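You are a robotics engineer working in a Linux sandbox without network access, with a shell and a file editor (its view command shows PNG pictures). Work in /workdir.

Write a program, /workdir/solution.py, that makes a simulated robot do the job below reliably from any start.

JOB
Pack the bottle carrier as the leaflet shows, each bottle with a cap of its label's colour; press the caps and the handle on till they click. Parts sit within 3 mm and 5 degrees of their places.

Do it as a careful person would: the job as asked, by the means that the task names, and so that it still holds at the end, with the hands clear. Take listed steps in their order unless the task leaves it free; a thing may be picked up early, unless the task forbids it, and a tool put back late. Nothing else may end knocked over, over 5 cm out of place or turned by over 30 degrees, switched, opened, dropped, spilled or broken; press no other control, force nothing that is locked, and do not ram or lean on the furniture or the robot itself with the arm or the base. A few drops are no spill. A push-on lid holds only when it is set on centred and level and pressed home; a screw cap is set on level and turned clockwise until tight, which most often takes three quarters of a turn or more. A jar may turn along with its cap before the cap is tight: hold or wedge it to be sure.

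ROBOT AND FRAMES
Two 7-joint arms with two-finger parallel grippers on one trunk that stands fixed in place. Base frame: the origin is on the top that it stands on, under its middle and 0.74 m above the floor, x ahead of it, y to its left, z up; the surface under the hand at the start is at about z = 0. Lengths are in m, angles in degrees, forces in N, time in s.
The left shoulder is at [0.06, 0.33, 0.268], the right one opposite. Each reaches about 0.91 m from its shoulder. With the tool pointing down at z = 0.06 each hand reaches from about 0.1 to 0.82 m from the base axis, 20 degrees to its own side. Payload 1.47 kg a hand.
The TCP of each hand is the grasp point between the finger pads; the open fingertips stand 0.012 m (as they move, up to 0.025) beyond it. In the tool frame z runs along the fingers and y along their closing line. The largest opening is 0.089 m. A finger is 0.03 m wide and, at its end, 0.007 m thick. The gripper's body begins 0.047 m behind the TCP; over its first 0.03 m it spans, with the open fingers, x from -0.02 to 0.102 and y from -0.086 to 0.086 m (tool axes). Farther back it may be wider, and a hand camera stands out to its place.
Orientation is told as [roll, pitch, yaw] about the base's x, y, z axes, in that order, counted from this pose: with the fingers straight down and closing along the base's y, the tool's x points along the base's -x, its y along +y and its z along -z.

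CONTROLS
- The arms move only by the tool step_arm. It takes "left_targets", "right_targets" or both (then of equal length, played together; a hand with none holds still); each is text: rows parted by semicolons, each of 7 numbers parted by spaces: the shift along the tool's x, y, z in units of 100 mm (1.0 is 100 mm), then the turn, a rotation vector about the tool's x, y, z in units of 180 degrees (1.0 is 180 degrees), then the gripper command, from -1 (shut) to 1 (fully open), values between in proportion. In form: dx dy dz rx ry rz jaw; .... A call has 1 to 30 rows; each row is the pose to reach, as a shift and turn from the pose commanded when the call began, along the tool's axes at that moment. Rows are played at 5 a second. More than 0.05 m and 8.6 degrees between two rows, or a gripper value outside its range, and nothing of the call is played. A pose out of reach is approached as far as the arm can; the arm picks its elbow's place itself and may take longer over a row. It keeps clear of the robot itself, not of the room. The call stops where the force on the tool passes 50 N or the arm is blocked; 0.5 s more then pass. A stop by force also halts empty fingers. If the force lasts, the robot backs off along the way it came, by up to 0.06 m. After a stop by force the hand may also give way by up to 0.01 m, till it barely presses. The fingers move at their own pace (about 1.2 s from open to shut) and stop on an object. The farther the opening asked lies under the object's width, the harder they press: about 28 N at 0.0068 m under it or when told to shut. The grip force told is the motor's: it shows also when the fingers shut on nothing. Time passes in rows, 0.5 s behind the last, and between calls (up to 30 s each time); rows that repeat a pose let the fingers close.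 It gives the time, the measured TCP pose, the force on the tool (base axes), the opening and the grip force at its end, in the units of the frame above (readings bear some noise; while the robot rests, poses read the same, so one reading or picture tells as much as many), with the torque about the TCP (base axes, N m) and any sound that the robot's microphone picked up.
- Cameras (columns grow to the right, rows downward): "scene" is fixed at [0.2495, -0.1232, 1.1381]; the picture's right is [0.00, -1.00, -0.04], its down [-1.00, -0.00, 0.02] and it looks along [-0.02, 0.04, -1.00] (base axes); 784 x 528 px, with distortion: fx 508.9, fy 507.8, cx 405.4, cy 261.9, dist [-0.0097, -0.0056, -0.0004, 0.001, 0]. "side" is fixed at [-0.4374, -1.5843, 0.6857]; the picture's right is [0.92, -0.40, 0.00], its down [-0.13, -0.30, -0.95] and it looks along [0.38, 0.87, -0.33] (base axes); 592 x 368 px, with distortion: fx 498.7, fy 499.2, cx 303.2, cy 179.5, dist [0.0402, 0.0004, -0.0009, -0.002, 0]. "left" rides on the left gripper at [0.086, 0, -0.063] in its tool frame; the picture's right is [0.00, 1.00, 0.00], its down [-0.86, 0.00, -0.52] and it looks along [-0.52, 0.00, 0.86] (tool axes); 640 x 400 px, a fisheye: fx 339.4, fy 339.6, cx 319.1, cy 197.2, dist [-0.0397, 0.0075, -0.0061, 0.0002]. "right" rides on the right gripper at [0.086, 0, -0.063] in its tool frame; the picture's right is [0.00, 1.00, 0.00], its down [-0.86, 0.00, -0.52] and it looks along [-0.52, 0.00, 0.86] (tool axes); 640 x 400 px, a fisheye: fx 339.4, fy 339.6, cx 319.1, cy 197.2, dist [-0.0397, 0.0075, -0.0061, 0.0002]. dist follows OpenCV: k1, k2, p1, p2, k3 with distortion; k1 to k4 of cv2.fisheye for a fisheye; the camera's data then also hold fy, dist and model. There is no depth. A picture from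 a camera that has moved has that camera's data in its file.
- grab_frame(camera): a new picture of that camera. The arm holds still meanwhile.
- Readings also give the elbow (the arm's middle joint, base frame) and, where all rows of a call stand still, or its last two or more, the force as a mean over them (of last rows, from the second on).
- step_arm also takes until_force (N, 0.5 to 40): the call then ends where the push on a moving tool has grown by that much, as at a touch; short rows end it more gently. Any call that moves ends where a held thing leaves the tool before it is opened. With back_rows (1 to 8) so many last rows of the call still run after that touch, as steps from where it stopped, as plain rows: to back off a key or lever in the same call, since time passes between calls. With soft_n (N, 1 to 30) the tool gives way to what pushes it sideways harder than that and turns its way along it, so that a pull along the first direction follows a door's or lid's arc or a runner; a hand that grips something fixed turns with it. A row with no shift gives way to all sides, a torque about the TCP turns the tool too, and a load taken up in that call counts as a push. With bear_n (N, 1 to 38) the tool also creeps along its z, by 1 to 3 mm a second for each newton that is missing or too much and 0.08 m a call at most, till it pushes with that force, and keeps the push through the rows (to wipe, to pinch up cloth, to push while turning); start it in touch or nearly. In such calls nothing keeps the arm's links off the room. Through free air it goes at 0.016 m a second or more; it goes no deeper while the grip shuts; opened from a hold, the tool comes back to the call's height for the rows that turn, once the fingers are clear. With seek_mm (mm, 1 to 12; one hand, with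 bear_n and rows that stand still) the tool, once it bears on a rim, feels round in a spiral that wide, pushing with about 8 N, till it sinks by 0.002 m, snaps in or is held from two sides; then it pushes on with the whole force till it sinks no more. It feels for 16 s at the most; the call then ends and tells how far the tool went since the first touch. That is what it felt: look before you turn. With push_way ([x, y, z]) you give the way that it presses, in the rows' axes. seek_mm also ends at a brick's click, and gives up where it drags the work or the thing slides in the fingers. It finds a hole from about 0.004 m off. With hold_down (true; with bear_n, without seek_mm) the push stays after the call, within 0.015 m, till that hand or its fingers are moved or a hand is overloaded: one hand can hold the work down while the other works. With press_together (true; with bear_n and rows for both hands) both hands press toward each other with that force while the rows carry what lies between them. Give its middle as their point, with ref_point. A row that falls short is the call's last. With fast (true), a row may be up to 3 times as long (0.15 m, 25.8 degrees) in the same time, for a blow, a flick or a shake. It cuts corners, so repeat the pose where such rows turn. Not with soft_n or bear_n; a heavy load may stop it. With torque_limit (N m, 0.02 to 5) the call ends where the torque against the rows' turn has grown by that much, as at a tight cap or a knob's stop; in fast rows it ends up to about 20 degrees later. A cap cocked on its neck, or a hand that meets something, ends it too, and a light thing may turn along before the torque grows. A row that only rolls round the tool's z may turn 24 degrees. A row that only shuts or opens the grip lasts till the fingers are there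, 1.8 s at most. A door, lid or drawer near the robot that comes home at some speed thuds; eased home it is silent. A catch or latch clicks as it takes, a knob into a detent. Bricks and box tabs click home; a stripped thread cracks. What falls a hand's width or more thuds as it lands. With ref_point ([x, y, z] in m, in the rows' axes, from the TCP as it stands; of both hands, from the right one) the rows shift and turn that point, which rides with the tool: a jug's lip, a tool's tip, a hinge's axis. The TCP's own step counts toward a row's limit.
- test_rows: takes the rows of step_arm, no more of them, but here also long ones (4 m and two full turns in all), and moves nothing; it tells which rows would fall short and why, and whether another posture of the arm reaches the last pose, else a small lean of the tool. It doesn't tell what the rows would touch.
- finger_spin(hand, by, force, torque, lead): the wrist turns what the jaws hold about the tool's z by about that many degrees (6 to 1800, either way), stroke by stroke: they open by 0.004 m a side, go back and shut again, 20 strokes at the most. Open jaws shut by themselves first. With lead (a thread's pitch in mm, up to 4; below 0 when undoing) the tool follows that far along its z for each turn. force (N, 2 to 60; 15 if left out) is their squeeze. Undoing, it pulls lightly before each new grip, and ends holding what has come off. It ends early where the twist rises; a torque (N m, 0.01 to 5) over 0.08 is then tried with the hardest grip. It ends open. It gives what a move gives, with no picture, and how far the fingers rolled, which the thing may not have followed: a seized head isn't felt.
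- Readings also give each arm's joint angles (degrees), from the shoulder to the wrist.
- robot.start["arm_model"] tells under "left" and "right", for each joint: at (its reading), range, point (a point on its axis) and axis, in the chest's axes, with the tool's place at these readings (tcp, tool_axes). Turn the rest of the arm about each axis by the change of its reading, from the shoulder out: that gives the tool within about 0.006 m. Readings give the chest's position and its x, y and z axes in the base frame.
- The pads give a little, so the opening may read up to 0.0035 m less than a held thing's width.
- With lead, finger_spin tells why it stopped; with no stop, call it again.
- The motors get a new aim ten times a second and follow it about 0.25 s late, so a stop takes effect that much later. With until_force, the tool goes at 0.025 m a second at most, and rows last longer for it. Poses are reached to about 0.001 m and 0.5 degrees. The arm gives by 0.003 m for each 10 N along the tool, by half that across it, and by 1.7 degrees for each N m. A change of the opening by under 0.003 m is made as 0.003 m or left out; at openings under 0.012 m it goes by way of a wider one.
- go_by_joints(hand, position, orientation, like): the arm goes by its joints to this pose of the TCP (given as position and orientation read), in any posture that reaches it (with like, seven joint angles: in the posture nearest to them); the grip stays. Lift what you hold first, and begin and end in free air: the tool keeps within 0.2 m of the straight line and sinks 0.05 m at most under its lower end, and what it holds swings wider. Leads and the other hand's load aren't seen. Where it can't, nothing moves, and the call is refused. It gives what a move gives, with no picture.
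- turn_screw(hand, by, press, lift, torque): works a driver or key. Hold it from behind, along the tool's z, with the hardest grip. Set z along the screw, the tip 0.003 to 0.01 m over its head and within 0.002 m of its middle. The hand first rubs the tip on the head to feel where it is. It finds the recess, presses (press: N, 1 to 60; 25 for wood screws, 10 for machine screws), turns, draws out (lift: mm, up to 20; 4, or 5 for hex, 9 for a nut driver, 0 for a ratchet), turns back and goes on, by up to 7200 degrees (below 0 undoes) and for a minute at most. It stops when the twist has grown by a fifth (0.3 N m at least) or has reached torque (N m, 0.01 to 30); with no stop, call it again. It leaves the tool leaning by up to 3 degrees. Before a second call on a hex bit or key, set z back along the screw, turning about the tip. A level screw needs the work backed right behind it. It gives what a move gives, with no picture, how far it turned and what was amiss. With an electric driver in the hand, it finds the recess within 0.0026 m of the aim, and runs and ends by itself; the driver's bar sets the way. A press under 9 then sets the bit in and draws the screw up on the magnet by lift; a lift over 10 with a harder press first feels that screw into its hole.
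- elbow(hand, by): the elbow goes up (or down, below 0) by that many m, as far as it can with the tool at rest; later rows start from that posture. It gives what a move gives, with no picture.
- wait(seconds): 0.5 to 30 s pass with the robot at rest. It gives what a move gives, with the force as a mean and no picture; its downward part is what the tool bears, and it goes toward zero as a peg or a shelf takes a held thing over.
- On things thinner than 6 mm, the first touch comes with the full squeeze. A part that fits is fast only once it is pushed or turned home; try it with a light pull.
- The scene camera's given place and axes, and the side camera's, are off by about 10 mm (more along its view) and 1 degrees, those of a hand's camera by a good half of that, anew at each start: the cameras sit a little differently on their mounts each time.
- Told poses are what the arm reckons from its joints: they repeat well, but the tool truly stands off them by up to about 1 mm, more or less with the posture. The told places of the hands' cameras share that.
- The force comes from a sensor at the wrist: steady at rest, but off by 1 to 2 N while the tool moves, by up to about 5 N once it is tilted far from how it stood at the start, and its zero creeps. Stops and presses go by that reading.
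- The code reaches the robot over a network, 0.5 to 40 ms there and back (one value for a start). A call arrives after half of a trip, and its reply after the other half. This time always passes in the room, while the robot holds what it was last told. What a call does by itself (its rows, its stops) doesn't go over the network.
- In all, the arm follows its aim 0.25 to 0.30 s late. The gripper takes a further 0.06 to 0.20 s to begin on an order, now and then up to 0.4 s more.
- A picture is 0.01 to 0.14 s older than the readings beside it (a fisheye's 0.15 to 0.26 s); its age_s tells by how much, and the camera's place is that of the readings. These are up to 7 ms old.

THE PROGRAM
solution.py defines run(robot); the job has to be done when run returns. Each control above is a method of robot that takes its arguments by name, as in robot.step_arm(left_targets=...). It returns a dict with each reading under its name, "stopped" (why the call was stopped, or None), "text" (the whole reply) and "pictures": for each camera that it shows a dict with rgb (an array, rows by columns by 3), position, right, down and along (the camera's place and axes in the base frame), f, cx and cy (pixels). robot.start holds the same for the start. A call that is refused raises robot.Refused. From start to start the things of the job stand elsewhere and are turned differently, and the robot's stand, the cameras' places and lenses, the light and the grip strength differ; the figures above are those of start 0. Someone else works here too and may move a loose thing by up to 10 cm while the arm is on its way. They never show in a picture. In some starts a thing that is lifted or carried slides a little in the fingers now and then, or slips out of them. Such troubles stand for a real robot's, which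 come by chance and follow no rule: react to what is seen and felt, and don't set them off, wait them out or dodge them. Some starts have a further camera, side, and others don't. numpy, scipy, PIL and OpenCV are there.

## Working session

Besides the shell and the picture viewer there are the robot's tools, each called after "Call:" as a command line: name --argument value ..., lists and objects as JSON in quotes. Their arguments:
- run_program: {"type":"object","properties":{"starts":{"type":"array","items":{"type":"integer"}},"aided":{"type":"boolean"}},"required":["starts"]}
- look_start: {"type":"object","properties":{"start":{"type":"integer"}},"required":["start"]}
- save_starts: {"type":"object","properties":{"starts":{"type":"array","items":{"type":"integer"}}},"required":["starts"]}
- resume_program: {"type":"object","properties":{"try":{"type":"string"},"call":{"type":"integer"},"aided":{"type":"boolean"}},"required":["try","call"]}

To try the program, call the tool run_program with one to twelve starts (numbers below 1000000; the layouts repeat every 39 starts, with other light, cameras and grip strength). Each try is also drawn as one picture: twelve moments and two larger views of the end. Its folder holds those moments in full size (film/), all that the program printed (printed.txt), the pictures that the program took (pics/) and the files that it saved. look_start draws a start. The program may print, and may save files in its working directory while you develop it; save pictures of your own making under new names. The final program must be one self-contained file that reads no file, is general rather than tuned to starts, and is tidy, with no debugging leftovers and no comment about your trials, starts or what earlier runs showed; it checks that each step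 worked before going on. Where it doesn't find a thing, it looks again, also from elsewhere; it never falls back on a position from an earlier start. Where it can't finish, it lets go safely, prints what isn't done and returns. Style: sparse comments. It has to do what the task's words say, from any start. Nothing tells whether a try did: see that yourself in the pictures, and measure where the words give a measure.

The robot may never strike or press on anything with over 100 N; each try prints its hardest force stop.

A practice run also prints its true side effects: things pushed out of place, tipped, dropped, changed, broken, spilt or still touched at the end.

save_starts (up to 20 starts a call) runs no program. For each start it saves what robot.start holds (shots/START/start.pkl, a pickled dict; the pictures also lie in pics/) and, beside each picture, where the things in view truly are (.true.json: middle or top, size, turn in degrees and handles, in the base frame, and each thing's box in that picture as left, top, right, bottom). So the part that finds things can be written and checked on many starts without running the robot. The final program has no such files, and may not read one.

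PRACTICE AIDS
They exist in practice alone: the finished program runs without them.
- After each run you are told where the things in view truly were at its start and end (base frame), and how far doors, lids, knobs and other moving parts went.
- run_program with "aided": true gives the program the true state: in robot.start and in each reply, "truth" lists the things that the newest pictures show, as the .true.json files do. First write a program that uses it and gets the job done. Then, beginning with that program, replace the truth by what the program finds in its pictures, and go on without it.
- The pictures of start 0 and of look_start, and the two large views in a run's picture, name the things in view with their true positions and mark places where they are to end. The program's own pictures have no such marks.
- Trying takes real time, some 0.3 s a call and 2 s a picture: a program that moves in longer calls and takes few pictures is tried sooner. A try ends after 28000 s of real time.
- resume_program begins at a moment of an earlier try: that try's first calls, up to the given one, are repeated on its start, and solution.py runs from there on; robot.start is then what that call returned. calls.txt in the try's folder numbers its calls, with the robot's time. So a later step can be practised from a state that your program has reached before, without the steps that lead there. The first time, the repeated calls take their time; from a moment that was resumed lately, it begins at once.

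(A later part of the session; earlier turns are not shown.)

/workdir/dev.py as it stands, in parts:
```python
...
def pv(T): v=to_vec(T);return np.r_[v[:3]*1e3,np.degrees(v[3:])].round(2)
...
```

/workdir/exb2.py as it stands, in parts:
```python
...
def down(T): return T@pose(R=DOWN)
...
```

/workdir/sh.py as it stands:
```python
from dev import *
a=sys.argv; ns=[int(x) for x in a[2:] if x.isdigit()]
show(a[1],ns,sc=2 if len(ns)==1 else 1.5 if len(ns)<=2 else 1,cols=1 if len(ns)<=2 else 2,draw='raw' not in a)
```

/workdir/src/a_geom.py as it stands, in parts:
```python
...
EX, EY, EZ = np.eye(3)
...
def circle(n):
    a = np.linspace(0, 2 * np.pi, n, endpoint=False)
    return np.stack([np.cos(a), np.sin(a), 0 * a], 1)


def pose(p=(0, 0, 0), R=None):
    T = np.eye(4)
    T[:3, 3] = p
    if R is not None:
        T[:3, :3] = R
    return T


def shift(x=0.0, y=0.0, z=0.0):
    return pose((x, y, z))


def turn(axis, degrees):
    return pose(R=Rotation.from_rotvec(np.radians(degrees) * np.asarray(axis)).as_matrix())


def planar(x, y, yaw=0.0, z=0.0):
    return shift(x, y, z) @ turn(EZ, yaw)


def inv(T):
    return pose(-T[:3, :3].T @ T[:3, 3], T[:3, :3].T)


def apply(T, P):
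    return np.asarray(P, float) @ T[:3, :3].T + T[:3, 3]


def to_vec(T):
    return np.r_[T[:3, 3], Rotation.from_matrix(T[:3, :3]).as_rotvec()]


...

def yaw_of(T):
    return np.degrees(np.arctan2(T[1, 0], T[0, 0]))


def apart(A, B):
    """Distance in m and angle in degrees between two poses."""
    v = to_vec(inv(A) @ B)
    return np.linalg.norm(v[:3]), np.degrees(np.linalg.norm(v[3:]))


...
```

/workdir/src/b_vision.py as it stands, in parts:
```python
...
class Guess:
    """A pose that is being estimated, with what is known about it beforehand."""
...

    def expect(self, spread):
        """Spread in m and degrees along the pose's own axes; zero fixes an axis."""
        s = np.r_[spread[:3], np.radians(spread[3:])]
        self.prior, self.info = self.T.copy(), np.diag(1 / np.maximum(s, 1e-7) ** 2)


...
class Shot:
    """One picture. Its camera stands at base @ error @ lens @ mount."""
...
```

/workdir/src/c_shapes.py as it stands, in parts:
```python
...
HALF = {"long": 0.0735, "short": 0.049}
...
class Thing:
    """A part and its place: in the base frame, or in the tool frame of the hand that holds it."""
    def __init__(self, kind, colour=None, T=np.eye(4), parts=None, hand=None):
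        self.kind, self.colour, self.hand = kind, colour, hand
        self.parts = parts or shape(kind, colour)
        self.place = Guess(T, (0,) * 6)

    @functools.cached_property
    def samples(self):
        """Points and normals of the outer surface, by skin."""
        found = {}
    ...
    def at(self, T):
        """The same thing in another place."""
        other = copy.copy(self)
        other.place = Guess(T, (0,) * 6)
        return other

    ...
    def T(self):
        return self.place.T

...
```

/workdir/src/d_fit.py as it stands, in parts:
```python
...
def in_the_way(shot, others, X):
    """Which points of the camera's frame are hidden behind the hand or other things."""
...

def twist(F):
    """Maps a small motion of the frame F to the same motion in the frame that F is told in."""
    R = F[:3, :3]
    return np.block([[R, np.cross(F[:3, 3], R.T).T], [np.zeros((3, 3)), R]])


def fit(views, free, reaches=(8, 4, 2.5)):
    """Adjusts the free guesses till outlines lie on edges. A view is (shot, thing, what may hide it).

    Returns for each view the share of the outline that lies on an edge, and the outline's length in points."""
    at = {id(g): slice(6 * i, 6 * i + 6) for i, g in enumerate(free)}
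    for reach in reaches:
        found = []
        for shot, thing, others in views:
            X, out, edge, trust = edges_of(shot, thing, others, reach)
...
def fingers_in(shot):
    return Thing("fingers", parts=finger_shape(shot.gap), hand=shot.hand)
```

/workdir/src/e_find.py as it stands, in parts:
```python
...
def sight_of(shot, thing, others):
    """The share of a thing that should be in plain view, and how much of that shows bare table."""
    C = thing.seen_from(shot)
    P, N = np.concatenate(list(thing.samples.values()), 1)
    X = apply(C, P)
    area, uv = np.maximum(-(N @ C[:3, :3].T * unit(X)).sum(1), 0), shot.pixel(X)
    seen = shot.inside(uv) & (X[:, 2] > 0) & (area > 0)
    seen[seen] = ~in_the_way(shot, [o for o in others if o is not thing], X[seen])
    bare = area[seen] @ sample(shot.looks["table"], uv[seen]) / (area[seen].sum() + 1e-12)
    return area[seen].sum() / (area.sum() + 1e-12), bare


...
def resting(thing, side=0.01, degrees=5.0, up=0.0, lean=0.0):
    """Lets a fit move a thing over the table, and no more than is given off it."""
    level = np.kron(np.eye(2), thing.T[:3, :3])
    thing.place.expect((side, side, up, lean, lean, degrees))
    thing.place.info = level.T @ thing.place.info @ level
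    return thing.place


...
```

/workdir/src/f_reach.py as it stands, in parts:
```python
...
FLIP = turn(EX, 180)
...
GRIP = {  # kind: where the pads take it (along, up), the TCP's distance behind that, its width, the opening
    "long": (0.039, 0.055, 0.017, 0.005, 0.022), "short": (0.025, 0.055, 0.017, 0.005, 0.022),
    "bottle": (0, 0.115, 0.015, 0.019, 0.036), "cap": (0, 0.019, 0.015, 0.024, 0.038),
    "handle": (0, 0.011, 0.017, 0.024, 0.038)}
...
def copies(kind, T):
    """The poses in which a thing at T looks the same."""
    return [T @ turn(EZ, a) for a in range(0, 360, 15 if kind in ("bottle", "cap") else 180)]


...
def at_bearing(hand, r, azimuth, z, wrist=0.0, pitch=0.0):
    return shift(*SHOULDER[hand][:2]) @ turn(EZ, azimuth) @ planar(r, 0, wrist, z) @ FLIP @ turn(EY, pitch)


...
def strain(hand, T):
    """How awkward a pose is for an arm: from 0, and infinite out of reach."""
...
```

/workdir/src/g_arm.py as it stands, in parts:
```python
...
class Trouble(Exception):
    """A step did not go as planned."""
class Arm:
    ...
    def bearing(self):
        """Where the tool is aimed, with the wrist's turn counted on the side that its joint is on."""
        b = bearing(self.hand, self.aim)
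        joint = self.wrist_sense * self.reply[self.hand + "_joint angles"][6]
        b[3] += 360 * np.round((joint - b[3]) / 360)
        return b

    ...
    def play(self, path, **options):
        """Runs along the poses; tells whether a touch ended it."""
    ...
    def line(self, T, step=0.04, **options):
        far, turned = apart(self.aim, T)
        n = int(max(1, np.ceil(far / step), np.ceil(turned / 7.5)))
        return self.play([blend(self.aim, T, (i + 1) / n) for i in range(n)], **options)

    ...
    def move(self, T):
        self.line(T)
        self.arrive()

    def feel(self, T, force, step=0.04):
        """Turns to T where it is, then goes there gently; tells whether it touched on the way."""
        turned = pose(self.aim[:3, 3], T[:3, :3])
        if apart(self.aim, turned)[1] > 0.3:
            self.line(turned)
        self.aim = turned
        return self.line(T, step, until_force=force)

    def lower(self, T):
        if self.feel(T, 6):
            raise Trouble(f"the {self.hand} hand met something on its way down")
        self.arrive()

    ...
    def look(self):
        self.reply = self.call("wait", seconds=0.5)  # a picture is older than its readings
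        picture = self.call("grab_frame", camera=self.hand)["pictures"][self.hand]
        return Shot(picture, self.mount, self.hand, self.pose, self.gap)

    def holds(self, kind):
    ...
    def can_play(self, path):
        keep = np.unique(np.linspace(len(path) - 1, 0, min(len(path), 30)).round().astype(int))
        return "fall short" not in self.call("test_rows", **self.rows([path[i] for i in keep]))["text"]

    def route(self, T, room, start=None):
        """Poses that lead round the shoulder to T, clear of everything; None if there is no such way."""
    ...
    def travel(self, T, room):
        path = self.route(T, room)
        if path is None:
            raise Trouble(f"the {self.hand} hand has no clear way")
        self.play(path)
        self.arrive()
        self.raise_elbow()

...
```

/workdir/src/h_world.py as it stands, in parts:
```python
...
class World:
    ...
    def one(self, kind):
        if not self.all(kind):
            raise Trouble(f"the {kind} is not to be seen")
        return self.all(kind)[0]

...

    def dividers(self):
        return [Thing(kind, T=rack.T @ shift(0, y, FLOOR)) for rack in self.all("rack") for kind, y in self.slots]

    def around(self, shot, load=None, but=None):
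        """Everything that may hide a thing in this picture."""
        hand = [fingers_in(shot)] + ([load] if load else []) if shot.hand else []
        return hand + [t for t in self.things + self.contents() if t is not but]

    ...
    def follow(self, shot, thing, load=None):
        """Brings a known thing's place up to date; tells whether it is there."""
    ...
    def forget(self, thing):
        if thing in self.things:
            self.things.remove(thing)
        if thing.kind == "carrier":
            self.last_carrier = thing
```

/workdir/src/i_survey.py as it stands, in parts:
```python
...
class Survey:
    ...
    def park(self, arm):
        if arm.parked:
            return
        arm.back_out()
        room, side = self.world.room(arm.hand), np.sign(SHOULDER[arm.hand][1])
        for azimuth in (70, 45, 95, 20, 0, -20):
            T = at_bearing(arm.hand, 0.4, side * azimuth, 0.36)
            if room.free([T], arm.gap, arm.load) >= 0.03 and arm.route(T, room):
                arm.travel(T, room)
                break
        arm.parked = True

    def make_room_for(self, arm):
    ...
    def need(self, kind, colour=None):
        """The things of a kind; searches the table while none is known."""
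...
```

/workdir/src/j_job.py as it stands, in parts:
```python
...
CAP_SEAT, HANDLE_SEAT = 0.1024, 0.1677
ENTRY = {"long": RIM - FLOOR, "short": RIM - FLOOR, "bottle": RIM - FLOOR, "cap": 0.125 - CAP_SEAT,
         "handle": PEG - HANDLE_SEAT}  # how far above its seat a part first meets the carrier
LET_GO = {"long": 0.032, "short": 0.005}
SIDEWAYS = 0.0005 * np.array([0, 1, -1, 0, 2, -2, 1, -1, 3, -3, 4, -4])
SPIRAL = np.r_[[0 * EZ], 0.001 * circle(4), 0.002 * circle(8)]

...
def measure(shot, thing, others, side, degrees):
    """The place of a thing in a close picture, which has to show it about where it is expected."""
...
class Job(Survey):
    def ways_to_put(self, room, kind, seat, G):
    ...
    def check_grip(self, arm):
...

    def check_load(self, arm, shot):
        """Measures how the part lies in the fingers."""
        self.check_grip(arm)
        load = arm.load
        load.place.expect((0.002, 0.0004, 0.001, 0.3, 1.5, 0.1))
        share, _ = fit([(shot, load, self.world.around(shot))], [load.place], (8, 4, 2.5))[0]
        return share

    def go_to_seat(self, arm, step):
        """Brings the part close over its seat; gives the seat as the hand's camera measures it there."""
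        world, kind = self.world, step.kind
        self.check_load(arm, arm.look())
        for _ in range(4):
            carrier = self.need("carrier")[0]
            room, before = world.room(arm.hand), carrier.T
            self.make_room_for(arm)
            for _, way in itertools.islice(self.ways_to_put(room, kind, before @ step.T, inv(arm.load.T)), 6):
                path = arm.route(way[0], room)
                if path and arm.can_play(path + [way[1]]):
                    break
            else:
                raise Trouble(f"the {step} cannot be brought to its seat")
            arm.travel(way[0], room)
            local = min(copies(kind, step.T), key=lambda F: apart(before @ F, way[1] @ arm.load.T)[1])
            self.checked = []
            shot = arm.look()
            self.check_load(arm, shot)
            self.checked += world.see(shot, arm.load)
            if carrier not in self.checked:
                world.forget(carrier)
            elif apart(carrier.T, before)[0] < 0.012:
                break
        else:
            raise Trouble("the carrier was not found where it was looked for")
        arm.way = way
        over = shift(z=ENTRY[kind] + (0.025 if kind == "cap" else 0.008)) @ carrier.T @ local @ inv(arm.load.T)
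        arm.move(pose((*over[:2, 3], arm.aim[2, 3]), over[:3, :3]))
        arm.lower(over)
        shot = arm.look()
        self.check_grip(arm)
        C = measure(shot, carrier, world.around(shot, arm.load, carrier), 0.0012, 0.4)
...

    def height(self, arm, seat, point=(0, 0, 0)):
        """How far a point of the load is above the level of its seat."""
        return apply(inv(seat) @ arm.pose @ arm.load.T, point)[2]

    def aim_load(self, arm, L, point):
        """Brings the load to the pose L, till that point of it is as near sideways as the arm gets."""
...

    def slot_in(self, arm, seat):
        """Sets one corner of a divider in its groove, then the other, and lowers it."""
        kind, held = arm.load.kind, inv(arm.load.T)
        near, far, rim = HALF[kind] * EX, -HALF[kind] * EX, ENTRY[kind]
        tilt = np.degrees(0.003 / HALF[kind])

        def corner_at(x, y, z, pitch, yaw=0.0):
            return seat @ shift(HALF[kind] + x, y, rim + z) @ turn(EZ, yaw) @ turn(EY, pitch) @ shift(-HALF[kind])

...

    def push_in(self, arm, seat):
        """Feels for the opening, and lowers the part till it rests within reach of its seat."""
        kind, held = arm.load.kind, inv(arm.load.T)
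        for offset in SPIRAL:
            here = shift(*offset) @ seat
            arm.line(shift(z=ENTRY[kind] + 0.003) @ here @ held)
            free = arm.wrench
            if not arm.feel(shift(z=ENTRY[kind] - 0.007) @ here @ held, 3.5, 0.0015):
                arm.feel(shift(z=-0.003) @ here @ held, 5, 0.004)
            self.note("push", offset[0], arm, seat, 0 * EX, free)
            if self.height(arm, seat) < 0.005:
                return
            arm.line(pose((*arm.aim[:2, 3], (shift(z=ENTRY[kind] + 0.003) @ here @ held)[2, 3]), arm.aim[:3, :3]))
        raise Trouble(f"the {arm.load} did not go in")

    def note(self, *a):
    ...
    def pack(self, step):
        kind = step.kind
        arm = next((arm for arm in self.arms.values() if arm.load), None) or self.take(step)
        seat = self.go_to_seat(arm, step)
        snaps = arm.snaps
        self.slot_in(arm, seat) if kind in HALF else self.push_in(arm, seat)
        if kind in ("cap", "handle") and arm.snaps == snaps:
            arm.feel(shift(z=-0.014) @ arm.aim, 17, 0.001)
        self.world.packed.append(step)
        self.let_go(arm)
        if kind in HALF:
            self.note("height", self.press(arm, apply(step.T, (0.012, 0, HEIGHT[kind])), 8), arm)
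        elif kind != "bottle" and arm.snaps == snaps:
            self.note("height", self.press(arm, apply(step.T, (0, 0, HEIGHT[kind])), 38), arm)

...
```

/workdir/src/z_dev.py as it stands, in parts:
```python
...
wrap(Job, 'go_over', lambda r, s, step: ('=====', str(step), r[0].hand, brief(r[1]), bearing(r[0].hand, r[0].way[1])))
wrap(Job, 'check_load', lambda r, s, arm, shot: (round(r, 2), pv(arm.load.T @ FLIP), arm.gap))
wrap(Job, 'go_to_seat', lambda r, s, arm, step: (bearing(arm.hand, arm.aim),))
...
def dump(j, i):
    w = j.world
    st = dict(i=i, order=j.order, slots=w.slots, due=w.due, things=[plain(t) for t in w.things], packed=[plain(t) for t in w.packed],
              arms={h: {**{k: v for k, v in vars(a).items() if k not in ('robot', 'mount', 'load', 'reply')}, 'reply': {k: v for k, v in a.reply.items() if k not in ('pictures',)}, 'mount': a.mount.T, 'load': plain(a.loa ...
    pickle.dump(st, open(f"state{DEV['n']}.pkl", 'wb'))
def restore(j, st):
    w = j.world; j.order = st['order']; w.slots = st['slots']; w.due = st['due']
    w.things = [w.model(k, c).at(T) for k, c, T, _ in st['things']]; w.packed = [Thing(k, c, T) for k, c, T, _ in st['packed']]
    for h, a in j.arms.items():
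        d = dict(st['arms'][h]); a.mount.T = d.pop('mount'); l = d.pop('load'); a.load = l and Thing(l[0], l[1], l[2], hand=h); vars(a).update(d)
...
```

View /workdir/v/a.png

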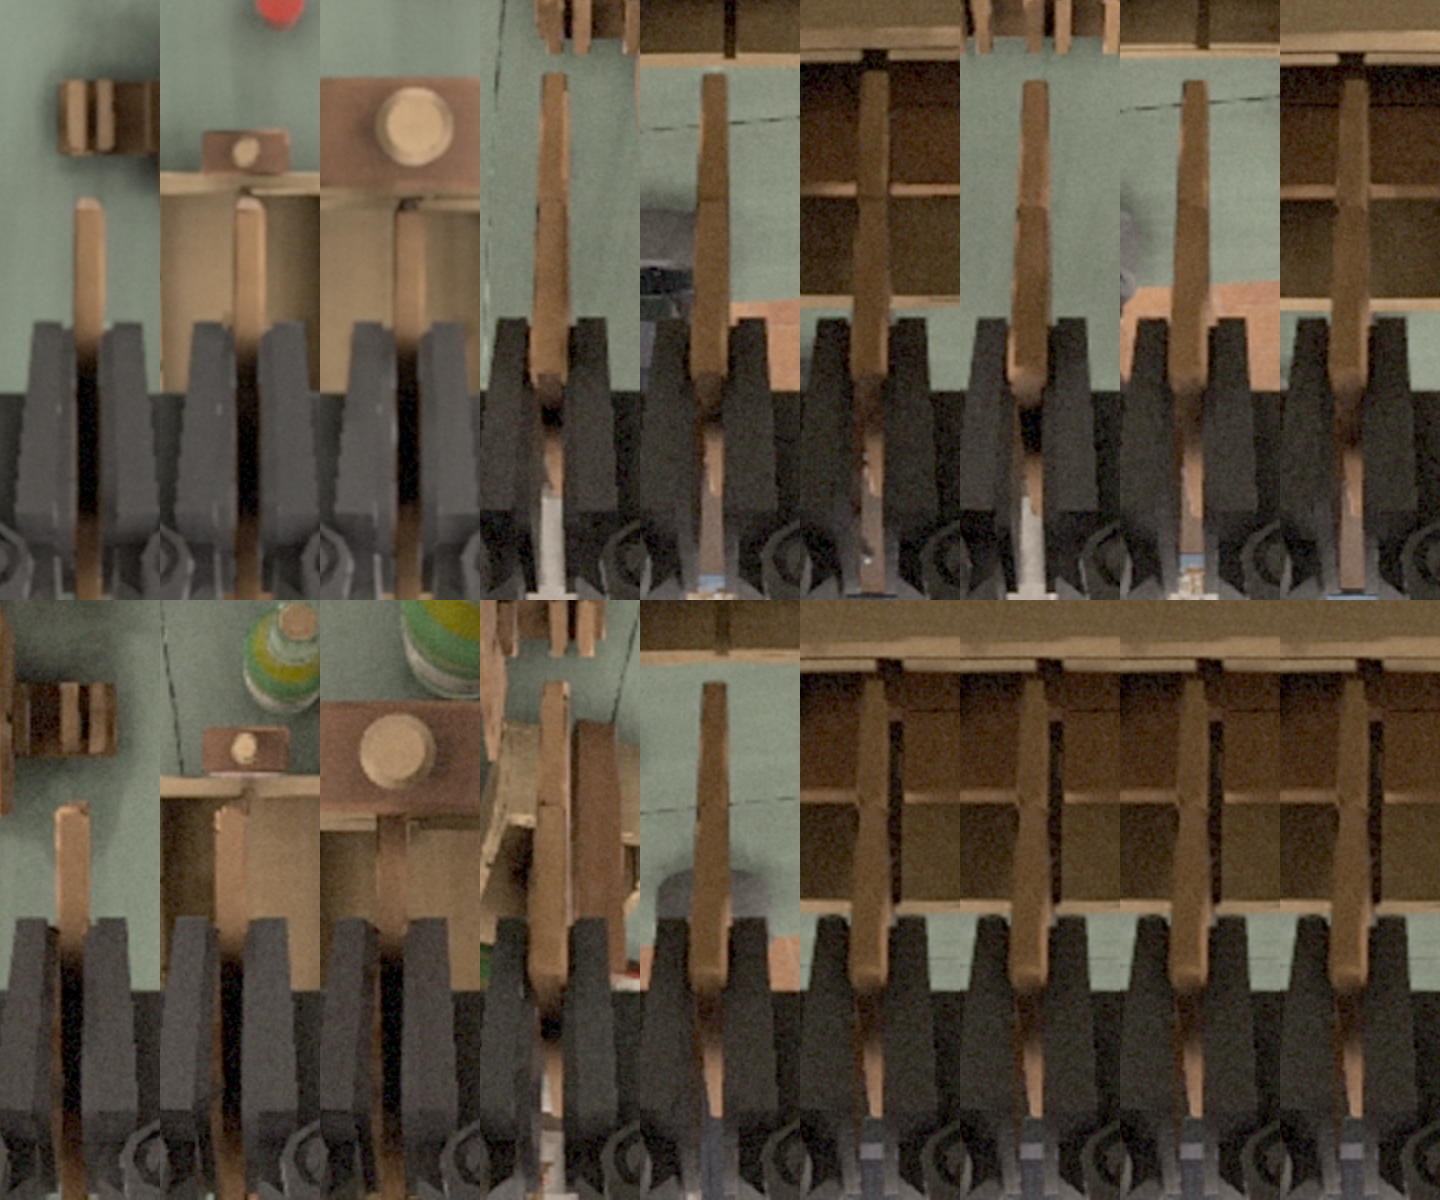

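```bash
cd /workdir; cat > ed.py <<'E'
def sub(f,a,b):
    f='/workdir/src/'+f; s=open(f).read(); assert s.count(a)==1,(f,s.count(a),a); open(f,'w').write(s.replace(a,b))
def between(f,a,b,new):
    f='/workdir/src/'+f; s=open(f).read(); assert s.count(a)==1,(f,s.count(a),a); i=s.index(a); j=s.index(b,i+len(a)) if b else len(s); open(f,'w').write(s[:i]+new+s[j:])
E
python - <<'E'
from ed import *
sub('b_vision.py','''    def expect(self, spread):
        """Spread in m and degrees along the pose's own axes; zero fixes an axis."""
        s = np.r_[spread[:3], np.radians(spread[3:])]
        self.prior, self.info = self.T.copy(), np.diag(1 / np.maximum(s, 1e-7) ** 2)
''','''    def expect(self, spread, frame=np.eye(4)):
        """Spread in m and degrees, along the axes of a frame that is told in the pose's own; zero fixes an axis."""
        root = twist(inv(frame)) / np.maximum(np.r_[spread[:3], np.radians(spread[3:])], 1e-7)[:, None]
        self.prior, self.info = self.T.copy(), root.T @ root
''')
between('d_fit.py','def twist(F):','def fit(','')
sub('a_geom.py','def yaw_of(T):','''def twist(F):
    """Maps a small motion of the frame F to the same motion in the frame that F is told in."""
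    R = F[:3, :3]
    return np.block([[R, np.cross(F[:3, 3], R.T).T], [np.zeros((3, 3)), R]])


def yaw_of(T):''')
sub('e_find.py','''    level = np.kron(np.eye(2), thing.T[:3, :3])
    thing.place.expect((side, side, up, lean, lean, degrees))
    thing.place.info = level.T @ thing.place.info @ level
''','''    thing.place.expect((side, side, up, lean, lean, degrees), pose(R=thing.T[:3, :3].T))
''')
sub('e_find.py','''    seen[seen] = ~in_the_way(shot, [o for o in others if o is not thing], X[seen])
''','''    others = [o for o in others if o is not thing and not (o.packed and thing.kind == "carrier")]
    seen[seen] = ~in_the_way(shot, others, X[seen])
''')
sub('c_shapes.py','''        self.place = Guess(T, (0,) * 6)

    @functools.cached_property
    def samples''','''        self.place = Guess(T, (0,) * 6)
        self.packed = False

    @functools.cached_property
    def samples''')
sub('h_world.py','''    def dividers(self):''','''    def fit_in(self, part):
        part.packed = True
        self.packed.append(part)

    def dividers(self):''')
sub('z_dev.py',"w.packed = [Thing(k, c, T) for k, c, T, _ in st['packed']]","[w.fit_in(Thing(k, c, T)) for k, c, T, _ in st['packed']]")
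sub('g_arm.py','''        return Shot(picture, self.mount, self.hand, self.pose, self.gap)
''','''        self.shot = Shot(picture, self.mount, self.hand, self.pose, self.gap)
        return self.shot

    def preview(self, T):
        """The camera as it would stand with the tool at T."""
        shot = copy.copy(self.shot)
        shot.base, shot.gap, shot.error = T, self.gap, Guess(np.eye(4), (0,) * 6)
        return shot
''')
sub('z_dev.py',"if k not in ('robot', 'mount', 'load', 'reply')","if k not in ('robot', 'mount', 'load', 'reply', 'shot')")
sub('i_survey.py','''            T = at_bearing(arm.hand, 0.4, side * azimuth, 0.36)''','''            T = at_bearing(arm.hand, 0.4, side * azimuth, 0.36, 0, arm.bearing[4] if arm.load else 0)''')
between('j_job.py','    def check_load(self, arm, shot):','    def height(self','''    def check_load(self, arm, shot):
        """Measures how the part lies in the fingers, where it may have slid down."""
        self.check_grip(arm)
        load, tried = arm.load, []
        if load.kind in HALF:
            return
        for slid in (0, 0.005, 0.01, 0.015):
            trial = load.at(load.T)
            trial.place.expect((0.0015, 0.0004, 0.005, 0.3, 2, 0.1), shift(z=GRIP[load.kind][1]))
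            trial.place.T = load.T @ shift(z=-slid)
            share, _ = fit([(shot, trial, self.world.around(shot))], [trial.place], (8, 4, 2.5))[0]
            tried.append((share - 3 * slid, trial))
        share, best = max(tried, key=lambda t: t[0])
        if share > 0.3:
            arm.load = best
        return share  # dev

    def lookout(self, arm, room, T):
        """A pose near T from which the hand's camera has the carrier in view past the load."""
        carrier, ahead = self.world.one("carrier"), np.cross(EZ, T[:3, 1])

        def worth(P):
            shot = arm.preview(P)
            seen = sight_of(shot, carrier, self.world.around(shot, arm.load))[0]
            clear = np.isfinite(strain(arm.hand, P)) and room.free([P], arm.gap, arm.load) > 0.015
            return min(seen, 0.65) * clear - apart(P, T)[0]

        return max((shift(*(d * ahead + up * EZ)) @ T for d in (0, -0.04, -0.08, -0.12, 0.04) for up in (0, 0.04)), key=worth)

    def go_to_seat(self, arm, step):
        """Brings the part close over its seat; gives the seat as the hand's camera measures it there."""
        world, kind = self.world, step.kind
        for _ in range(4):
            carrier = self.need("carrier")[0]
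            room, before = world.room(arm.hand), carrier.T
            self.make_room_for(arm)
            for _, way in itertools.islice(self.ways_to_put(room, kind, before @ step.T, inv(arm.load.T)), 6):
                spot = self.lookout(arm, room, way[0])
                path = arm.route(spot, room)
                if path and arm.can_play(path + [*way]):
                    break
            else:
                raise Trouble(f"the {step} cannot be brought to its seat")
            arm.travel(spot, room)
            local = min(copies(kind, step.T), key=lambda F: apart(before @ F, way[1] @ arm.load.T)[1])
            shot = arm.look()
            self.check_load(arm, shot)
            if not world.follow(shot, carrier, arm.load):
                world.forget(carrier)
            elif apart(carrier.T, before)[0] < 0.012:
                break
        else:
            raise Trouble("the carrier was not found where it was looked for")
        over = shift(z=ENTRY[kind] + (0.025 if kind == "cap" else 0.014)) @ carrier.T @ local @ inv(arm.load.T)
        arm.move(pose((*over[:2, 3], arm.aim[2, 3]), over[:3, :3]))
        arm.way = way
        arm.lower(over)
        shot = arm.look()
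        self.check_load(arm, shot)
        C = measure(shot, carrier, world.around(shot, arm.load, carrier), 0.0012, 0.4)
        carrier.place.T = planar(*C[:2, 3], yaw_of(C))
        if kind == "cap":
            bottle = Thing("bottle", step.colour, C @ local @ shift(z=-CAP_SEAT))
            bottle.parts = bottle.parts[-1:]
            return measure(shot, bottle, [fingers_in(shot), arm.load], 0.0015, 0) @ shift(z=CAP_SEAT)
        return C @ local

''')
between('j_job.py','    def slot_in(self, arm, seat):','    def push_in(self','''    def level_on_rim(self, arm, seat):
        """Rests a divider on the rim beside its grooves, which sets it level and shows how deep it hangs."""
        kind = arm.load.kind
        rim = seat @ shift(0, 0.005, ENTRY[kind])
        arm.line(shift(z=0.012) @ rim @ inv(arm.load.T))
        free = arm.wrench  # dev
        if not arm.feel(shift(z=-0.012) @ rim @ inv(arm.load.T), 10, 0.002):
            raise Trouble(f"the {arm.load} did not meet the rim")
        self.note("rim", 0, arm, seat, 0 * EX, free)  # dev
        pads = np.array([GRIP[kind][0], 0, GRIP[kind][1]])
        off = inv(rim) @ arm.pose @ arm.load.T
        level = planar(*(apply(off, pads) - pads)[:2], yaw_of(off)) @ turn(EX, np.degrees(to_vec(off)[3]))
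        arm.load.place.T = inv(arm.pose) @ rim @ level
        arm.line(shift(z=0.003) @ rim @ inv(arm.load.T))

    def slot_in(self, arm, seat):
        """Sets one corner of a divider in its groove, then the other, and lowers it."""
        self.level_on_rim(arm, seat)
        kind, held = arm.load.kind, inv(arm.load.T)
        near, rim = HALF[kind] * EX, ENTRY[kind]
        tilt = np.degrees(0.0035 / HALF[kind])

        def corner_at(x, y, z, pitch, yaw=0.0):
            return seat @ shift(HALF[kind] + x, y, rim + z) @ turn(EZ, yaw) @ turn(EY, pitch) @ shift(-HALF[kind])

        for y in np.r_[TEST, SIDEWAYS]:
            self.aim_load(arm, corner_at(-0.0005, y, 0.002, tilt), near)
            free = arm.wrench
            arm.line(shift(z=-0.006) @ arm.aim)
            self.note("near", y, arm, seat, near, free)  # dev
            if (arm.wrench - free)[2] < 1.8:
                break
            arm.line(shift(z=0.006) @ arm.aim)
        else:
            raise Trouble(f"the {arm.load} did not find its groove")
        y = apply(inv(seat) @ arm.pose @ arm.load.T, near)[1]
        for side in np.r_[TEST, SIDEWAYS * 1.6]:
            yaw = np.degrees((y - side) / 2 / HALF[kind])
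            arm.line(corner_at(0.0005, y, -0.004, tilt, yaw) @ held)
            free = arm.wrench
            arm.line(shift(z=-0.0065) @ arm.aim)
            self.note("far", side, arm, seat, -near, free)  # dev
            if (arm.wrench - free)[3:] @ seat[:3, 1] < 0.09:
                break
        else:
            raise Trouble(f"the {arm.load} did not find its second groove")
        arm.line(corner_at(0, y, -0.009, 0, yaw) @ held)
        low = corner_at(0, y, LET_GO[kind] - rim, 0, yaw) @ held
        for wide in (0.0012, 0.0018, 0.0025, 0.0025):
            touched = arm.feel(low, 4, 0.003)
            self.note("down", wide, arm, seat, 0 * EX, free)  # dev
            if not touched or arm.pose[2, 3] < low[2, 3] + 0.004:
                return
            pressed = pose((*low[:2, 3], arm.pose[2, 3] - 0.004), low[:3, :3])
            arm.play([shift(*wide * d) @ pressed for d in circle(10)] + [pressed])
            self.note("wig", wide, arm, seat, 0 * EX, free)  # dev
        raise Trouble(f"the {arm.load} sticks")

''')
sub('j_job.py','SPIRAL = ','TEST = [0.003]\nSPIRAL = ')
sub('j_job.py','''            if self.height(arm, seat) < 0.005:''','''            if self.height(arm, seat) < ENTRY[kind] / 2:''')
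sub('j_job.py','self.world.packed.append(step)','self.world.fit_in(step)')
sub('j_job.py','self.note("push", offset[0], arm, seat, 0 * EX, free)','self.note("push", offset[0], arm, seat, 0 * EX, free)  # dev')
sub('z_dev.py',"(round(r, 2), pv(arm.load.T @ FLIP), arm.gap))","r is not None and (round(r, 2), pv(arm.load.T @ FLIP), arm.gap))")
E
sed -i 's/w.packed=\[Thing(k,c,T) for k,c,T in d\[.packed.\]\]/[w.fit_in(Thing(k,c,T)) for k,c,T in d["packed"]]/' dev.py; ./build.sh runs/019_start13/state356.pkl
```

```text
1696 solution.py
```

Call:
resume_program --try "019_start13" --call 356

```text
start 13: the program ran to its end; ended at 847 s after 199 calls; force stops 0; side effects: bc oil0 cap on the floor; picture: runs/020_start13/film.png
truly, at the start (base frame, m): wooden bottle carrier middle [0.279, -0.111, 0.089], turned -97.0 degrees; long divider middle [0.456, -0.262, 0.038], turned -83.0 degrees; short divider middle [0.377, -0.272, 0.038], turned -83.0 degrees; short divider middle [0.416, -0.267, 0.038], turned -83.0 degrees; oil bottle middle [0.402, 0.033, 0.063], turned 147.0 degrees; oil bottle middle [0.365, 0.121, 0.063], turned -161.0 degrees; vinegar bottle middle [0.262, 0.224, 0.063], turned -3.0 degrees; vinegar bottle middle [0.267, 0.151, 0.063], turned -83.0 degrees; must bottle middle [0.165, 0.319, 0.063], turned -21.0 degrees; must bottle middle [0.236, 0.382, 0.063], turned -105.0 degrees; green bottle cap middle [0.196, 0.029, 0.014], turned -19.0 degrees; green bottle cap middle [0.225, 0.096, 0.014], turned -103.0 degrees; red bottle cap middle [0.088, -0.191, 0.014], turned -109.0 degrees; red bottle cap middle [0.242, -0.277, 0.014], turned -89.0 degrees; blue bottle cap middle [0.217, -0.44, 0.014], turned 51.0 degrees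; blue bottle cap middle [0.159, -0.189, 0.014], turned 106.0 degrees
truly, at the end (base frame, m): wooden bottle carrier middle [0.279, -0.111, 0.089], turned -97.0 degrees; long divider middle [0.279, -0.111, 0.038], turned -97.0 degrees; short divider middle [0.282, -0.087, 0.038], turned 173.0 degrees; short divider middle [0.276, -0.136, 0.038], turned 173.0 degrees; oil bottle middle [0.26, -0.06, 0.071], turned 153.0 degrees; oil bottle middle [0.309, -0.066, 0.071], turned -123.0 degrees; vinegar bottle middle [0.303, -0.115, 0.071], turned 49.0 degrees; vinegar bottle middle [0.254, -0.109, 0.071], turned -47.0 degrees; must bottle middle [0.298, -0.163, 0.071], turned 8.0 degrees; must bottle middle [0.25, -0.157, 0.071], turned 173.0 degrees; green bottle cap middle [0.497, 0.704, -0.728], turned 133.0 degrees; green bottle cap middle [0.26, -0.06, 0.124], turned -124.0 degrees; red bottle cap middle [0.088, -0.191, 0.014], turned -109.0 degrees; red bottle cap middle [0.242, -0.277, 0.014], turned -89.0 degrees; blue bottle cap middle [0.217, -0.44, 0.014], turned 51.0 degrees; blue bottle cap middle [0.159, -0.189, 0.014], turned 106.0 degrees
topped: stopped in row 16 (left hand): the held thing left the tool; the commanded pose is now the measured one
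[100 t686 p18] pack green cap
[101 t689 p18]    heard thud, thud
[102 t689 p19] see None +car(294,-113)
green cap: the green cap left the fingers
[106 t697 p20] pack green cap
[119 t726 p23]    elbow right 0.07609112879985147 [-0.0809, -0.397, 0.521]
[127 t737 p24]    elbow right 0.03215957540719061 [-0.003, -0.3711, 0.5561]
[131 t742 p25]    elbow right 0.07289112879985149 [-0.0789, -0.393, 0.524]
[139 t748 p26]    elbow right 0.07218106250676182 [-0.0928, -0.3831, 0.518]
[143 t751 p27]    elbow right 0.06099112879985147 [-0.0701, -0.3831, 0.5309]
[146 t759 p27]    elbow left 0.02932511315709374 [0.007, 0.4118, 0.5489]
[150 t768 p28]    elbow left 0.03299112879985133 [-0.0029, 0.3331, 0.559]
[155 t776 p29] see right ~car(279,-111)15
[158 t786 p29]    elbow right 0.15099112879985138 [-0.0718, -0.385, 0.529]
[170 t817 p31]    elbow right 0.07189112879985149 [-0.0701, -0.3839, 0.5298]
[192 t847 p35]    test_rows left hand would fall short: row 25, 26, 27, 28, 29, 30 (row 25: the arm would meet the other arm; short by 0.005 m and 0.0 degrees; another posture of
[193 t847 p35]    test_rows left hand would fall short: row 25, 26, 27, 28, 29, 30 (row 25: the arm would meet the other arm; short by 0.036 m and 3.0 degrees; another posture of
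[194 t847 p35]    test_rows left hand would fall short: row 25, 26, 27, 28, 29, 30 (row 25: the arm would meet the other arm; short by 0.008 m and 1.0 degrees; another posture of
[195 t847 p35]    test_rows left hand would fall short: row 18, 19, 20, 21, 22, 23, 24, 25, 26, 27, 28, 29, 30 (row 18: joint 7 at its end (1 is at the shoulder); short by 0.006 
[196 t847 p35]    test_rows right hand would fall short: row 26, 27, 28, 29, 30 (row 26: the arm would meet the other arm; short by 0.004 m and 0.0 degrees; no clear posture reac
[197 t847 p35]    test_rows right hand would fall short: row 25, 26, 27, 28, 29, 30 (row 25: the arm would meet the other arm; short by 0.024 m and 2.0 degrees; no clear posture 
[198 t847 p35]    test_rows right hand would fall short: row 18, 19, 20, 21, 22, 23, 24, 25, 26, 27, 28, 29, 30 (row 18: joint 7 at its end (1 is at the shoulder); short by 0.006
[199 t847 p35]    test_rows right hand would fall short: row 29 (row 29: the arm would meet the other arm; short by 0.029 m and 260.0 degrees; another posture of the arm reaches 
green cap: no green cap was found
[199 t847 p35] end cpu 17
```

```bash
cd /workdir; grep -v "test_rows\|elbow" runs/020_start13/printed.txt | head -110 | cut -c1-190; sed -n 425,460p runs/020_start13/calls.txt | tr '\n' ';'; python sh.py 20 5 6 7 8 10 11
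```

```text
[0 t0 p0] pack blue bottle
[4 t524 p1] go_over ===== blue bottle left bbot(163,319) [  0.11  -5.77   0.13   5.75 -20.  ]
[8 t534 p2] measure blue bottle [-0.35  0.21  0.06 -0.   -0.   -0.  ]
[11 t538 p2] grip 0 0.0187 27.5
[16 t546 p3] check_load 0.61 [ 38.26  -0.46 122.15   0.16  19.79  -0.03] 0.0187
[19 t555 p4] see None +car(294,-114)
[24 t564 p5] check_load 0.57 [ 38.2   -0.48 121.97   0.21  19.39  -0.04] 0.0187
[27 t572 p6] see None +car(294,-114)
[32 t581 p7] check_load 0.57 [ 38.28  -0.48 122.07   0.26  19.5   -0.05] 0.0187
[36 t584 p8] check_load 0.57 [ 38.31  -0.56 122.     0.33  19.48  -0.06] 0.0187
[40 t591 p9] check_load 0.55 [ 38.3   -0.55 122.13   0.33  19.28  -0.06] 0.0187
[40 t591 p9] measure carrier [ 0.5   0.26 -0.25 -0.   -0.01 -0.07]
[40 t591 p9] go_to_seat [  0.55 -63.96   0.21  86.72 -19.48]
[42 t594 p9]    push 0.0 at [ 0.95 -0.74 63.3 ] rot [-0.04 -0.08  0.15] F [-0.49  0.64  0.3 ] M [0.02 0.04 0.02]
[45 t597 p9]    push 1.0 at [ 1.14 -1.34 63.82] rot [0.06 0.12 0.22] F [-1.62  0.79  0.9 ] M [0.12 0.19 0.  ]
[49 t604 p9]    push 0.0 at [ 1.53 -0.11  2.4 ] rot [-0.13 -0.18  0.18] F [-0.2  0.3  0.1] M [-0.05 -0.02  0.02]
[50 t605 p9] grip 0.027 0.0272 0.0
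[51 t607 p9] pack green cap
[55 t613 p10] go_over ===== green cap left gcap(226,97) [  0.29 -54.64   0.03  -5.42  -0.  ]
[59 t622 p11] measure green cap [ 0.53 -0.1  -0.11  0.    0.   -0.  ]
[62 t626 p11] grip 0 0.0235 27.9
[67 t631 p12] check_load 0.46 [-3.47  0.04 34.55  0.01 -1.13  0.  ] 0.0235
[71 t636 p13] check_load 0.42 [-3.58 -0.02 34.63  0.01 -1.31  0.  ] 0.0235
[71 t636 p13] measure carrier [ 0.03  0.15  0.41  0.02 -0.01 -0.01]
[71 t636 p13] measure green bottle [ 0.24 -0.69 -0.09  0.    0.   -0.  ]
[71 t636 p13] go_to_seat [  0.44 -62.95   0.19 -19.1    1.13]
[74 t641 p13]    push 0.0 at [ 0.47  1.34 -0.01] rot [0.3  0.12 0.07] F [-0.64 -0.21  1.4 ] M [0.03 0.04 0.01]
[75 t644 p13]    heard snap
[76 t645 p13] grip 0.032 0.0325 0.0
[77 t646 p13] pack green cap
[81 t650 p14] go_over ===== green cap left gcap(196,29) [  0.33 -65.68   0.03 -24.38  -0.  ]
[85 t659 p15] measure green cap [-0.61 -0.11 -0.41  0.    0.    0.  ]
[88 t663 p15] grip 0 0.0232 27.6
[93 t667 p16] check_load 0.41 [-1.21 -0.21 34.16  0.03 -0.44  0.  ] 0.0232
[95 t674 p17] see None +car(294,-113)
[99 t682 p18] check_load 0.41 [-1.98  0.   31.31  0.01 -0.95 -0.  ] 0.0227
[100 t686 p18]    heard thud
green cap: the left arm stopped: stopped in row 16 (left hand): the held thing left the tool; the commanded pose is now the measured one
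[100 t686 p18] pack green cap
[101 t689 p18]    heard thud, thud
[102 t689 p19] see None +car(294,-113)
green cap: the green cap left the fingers
[106 t697 p20] pack green cap
[155 t776 p29] see right ~car(279,-111)15
green cap: no green cap was found
[199 t847 p35] end cpu 17
425 635.0 s step_arm;426 636.0 s wait;427 636.1 s grab_frame;428 637.0 s step_arm;429 639.0 s step_arm;430 640.8 s step_arm;431 643.7 s step_arm;432 644.9 s step_arm;433 646.1 s step_arm;434 647.7 s test_rows;435 648.9 s step_arm;436 649.9 s wait;437 649.9 s grab_frame;438 650.8 s step_arm;439 657.8 s step_arm;440 658.8 s wait;441 658.9 s grab_frame;442 659.7 s step_arm;443 661.3 s step_arm;444 662.6 s step_arm;445 664.4 s step_arm;446 664.5 s test_rows;447 666.3 s step_arm;448 667.3 s wait;449 667.4 s grab_frame;450 673.9 s step_arm;451 673.9 s grab_frame;452 674.4 s test_rows;453 681.2 s step_arm;454 682.3 s wait;455 682.3 s grab_frame;456 686.5 s step_arm;457 689.3 s step_arm;458 689.3 s grab_frame;459 689.8 s test_rows;460 695.8 s step_arm;Traceback (most recent call last):
  File "/workdir/sh.py", line 3, in <module>
    show(a[1],ns,sc=2 if len(ns)==1 else 1.5 if len(ns)<=2 else 1,cols=1 if len(ns)<=2 else 2,draw='raw' not in a)
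    ~~~~^^^^^^^^^^^^^^^^^^^^^^^^^^^^^^^^^^^^^^^^^^^^^^^^^^^^^^^^^^^^^^^^^^^^^^^^^^^^^^^^^^^^^^^^^^^^^^^^^^^^^^^^^^
  File "/workdir/dev.py", line 68, in show
    s,w,load=saved(run,n);al=w.around(s,load);im=bgr(s,sc)
             ~~~~~^^^^^^^
  File "/workdir/dev.py", line 59, in saved
    d=pickle.load(open(glob.glob(f'/workdir/runs/{int(run):03d}_*/s{n:03d}.pkl')[0],'rb'))
                       ~~~~~~~~~~~~~~~~~~~~~~~~~~~~~~~~~~~~~~~~~~~~~~~~~~~~~~~~~^^^
IndexError: list index out of range
```

View /workdir/v/a.png

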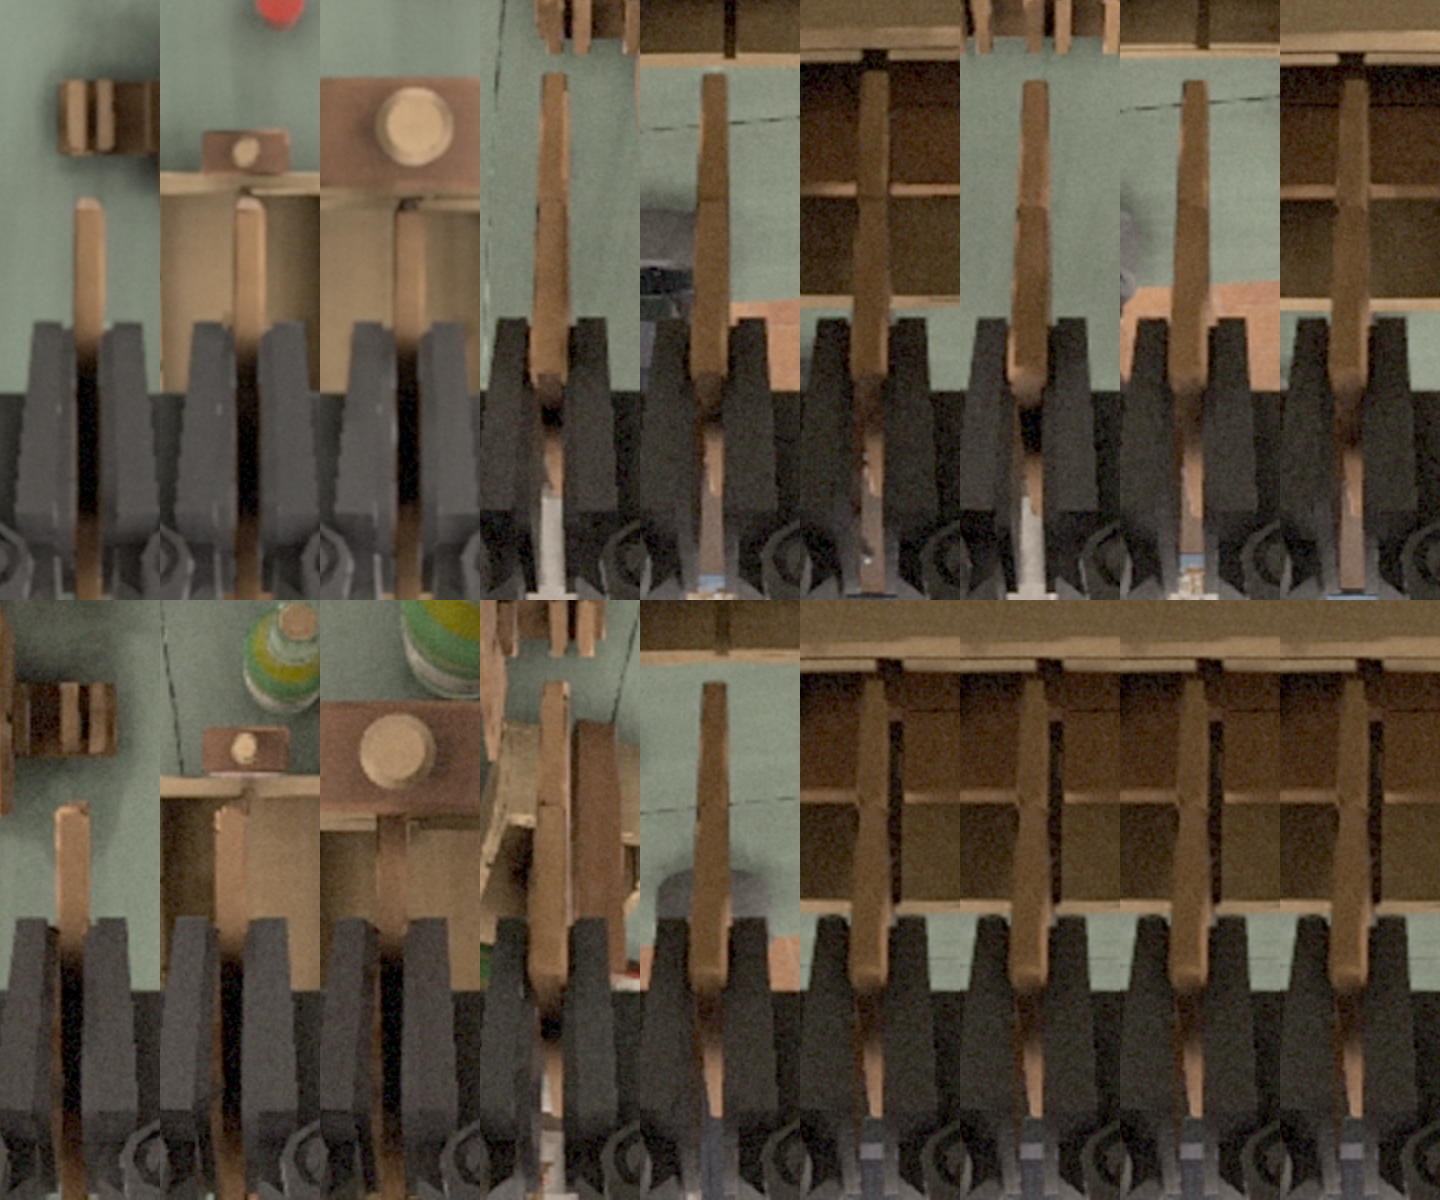

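```bash
cd /workdir; python sh.py 20 3 7 12 13 16 18
```

```text
(no output)
```

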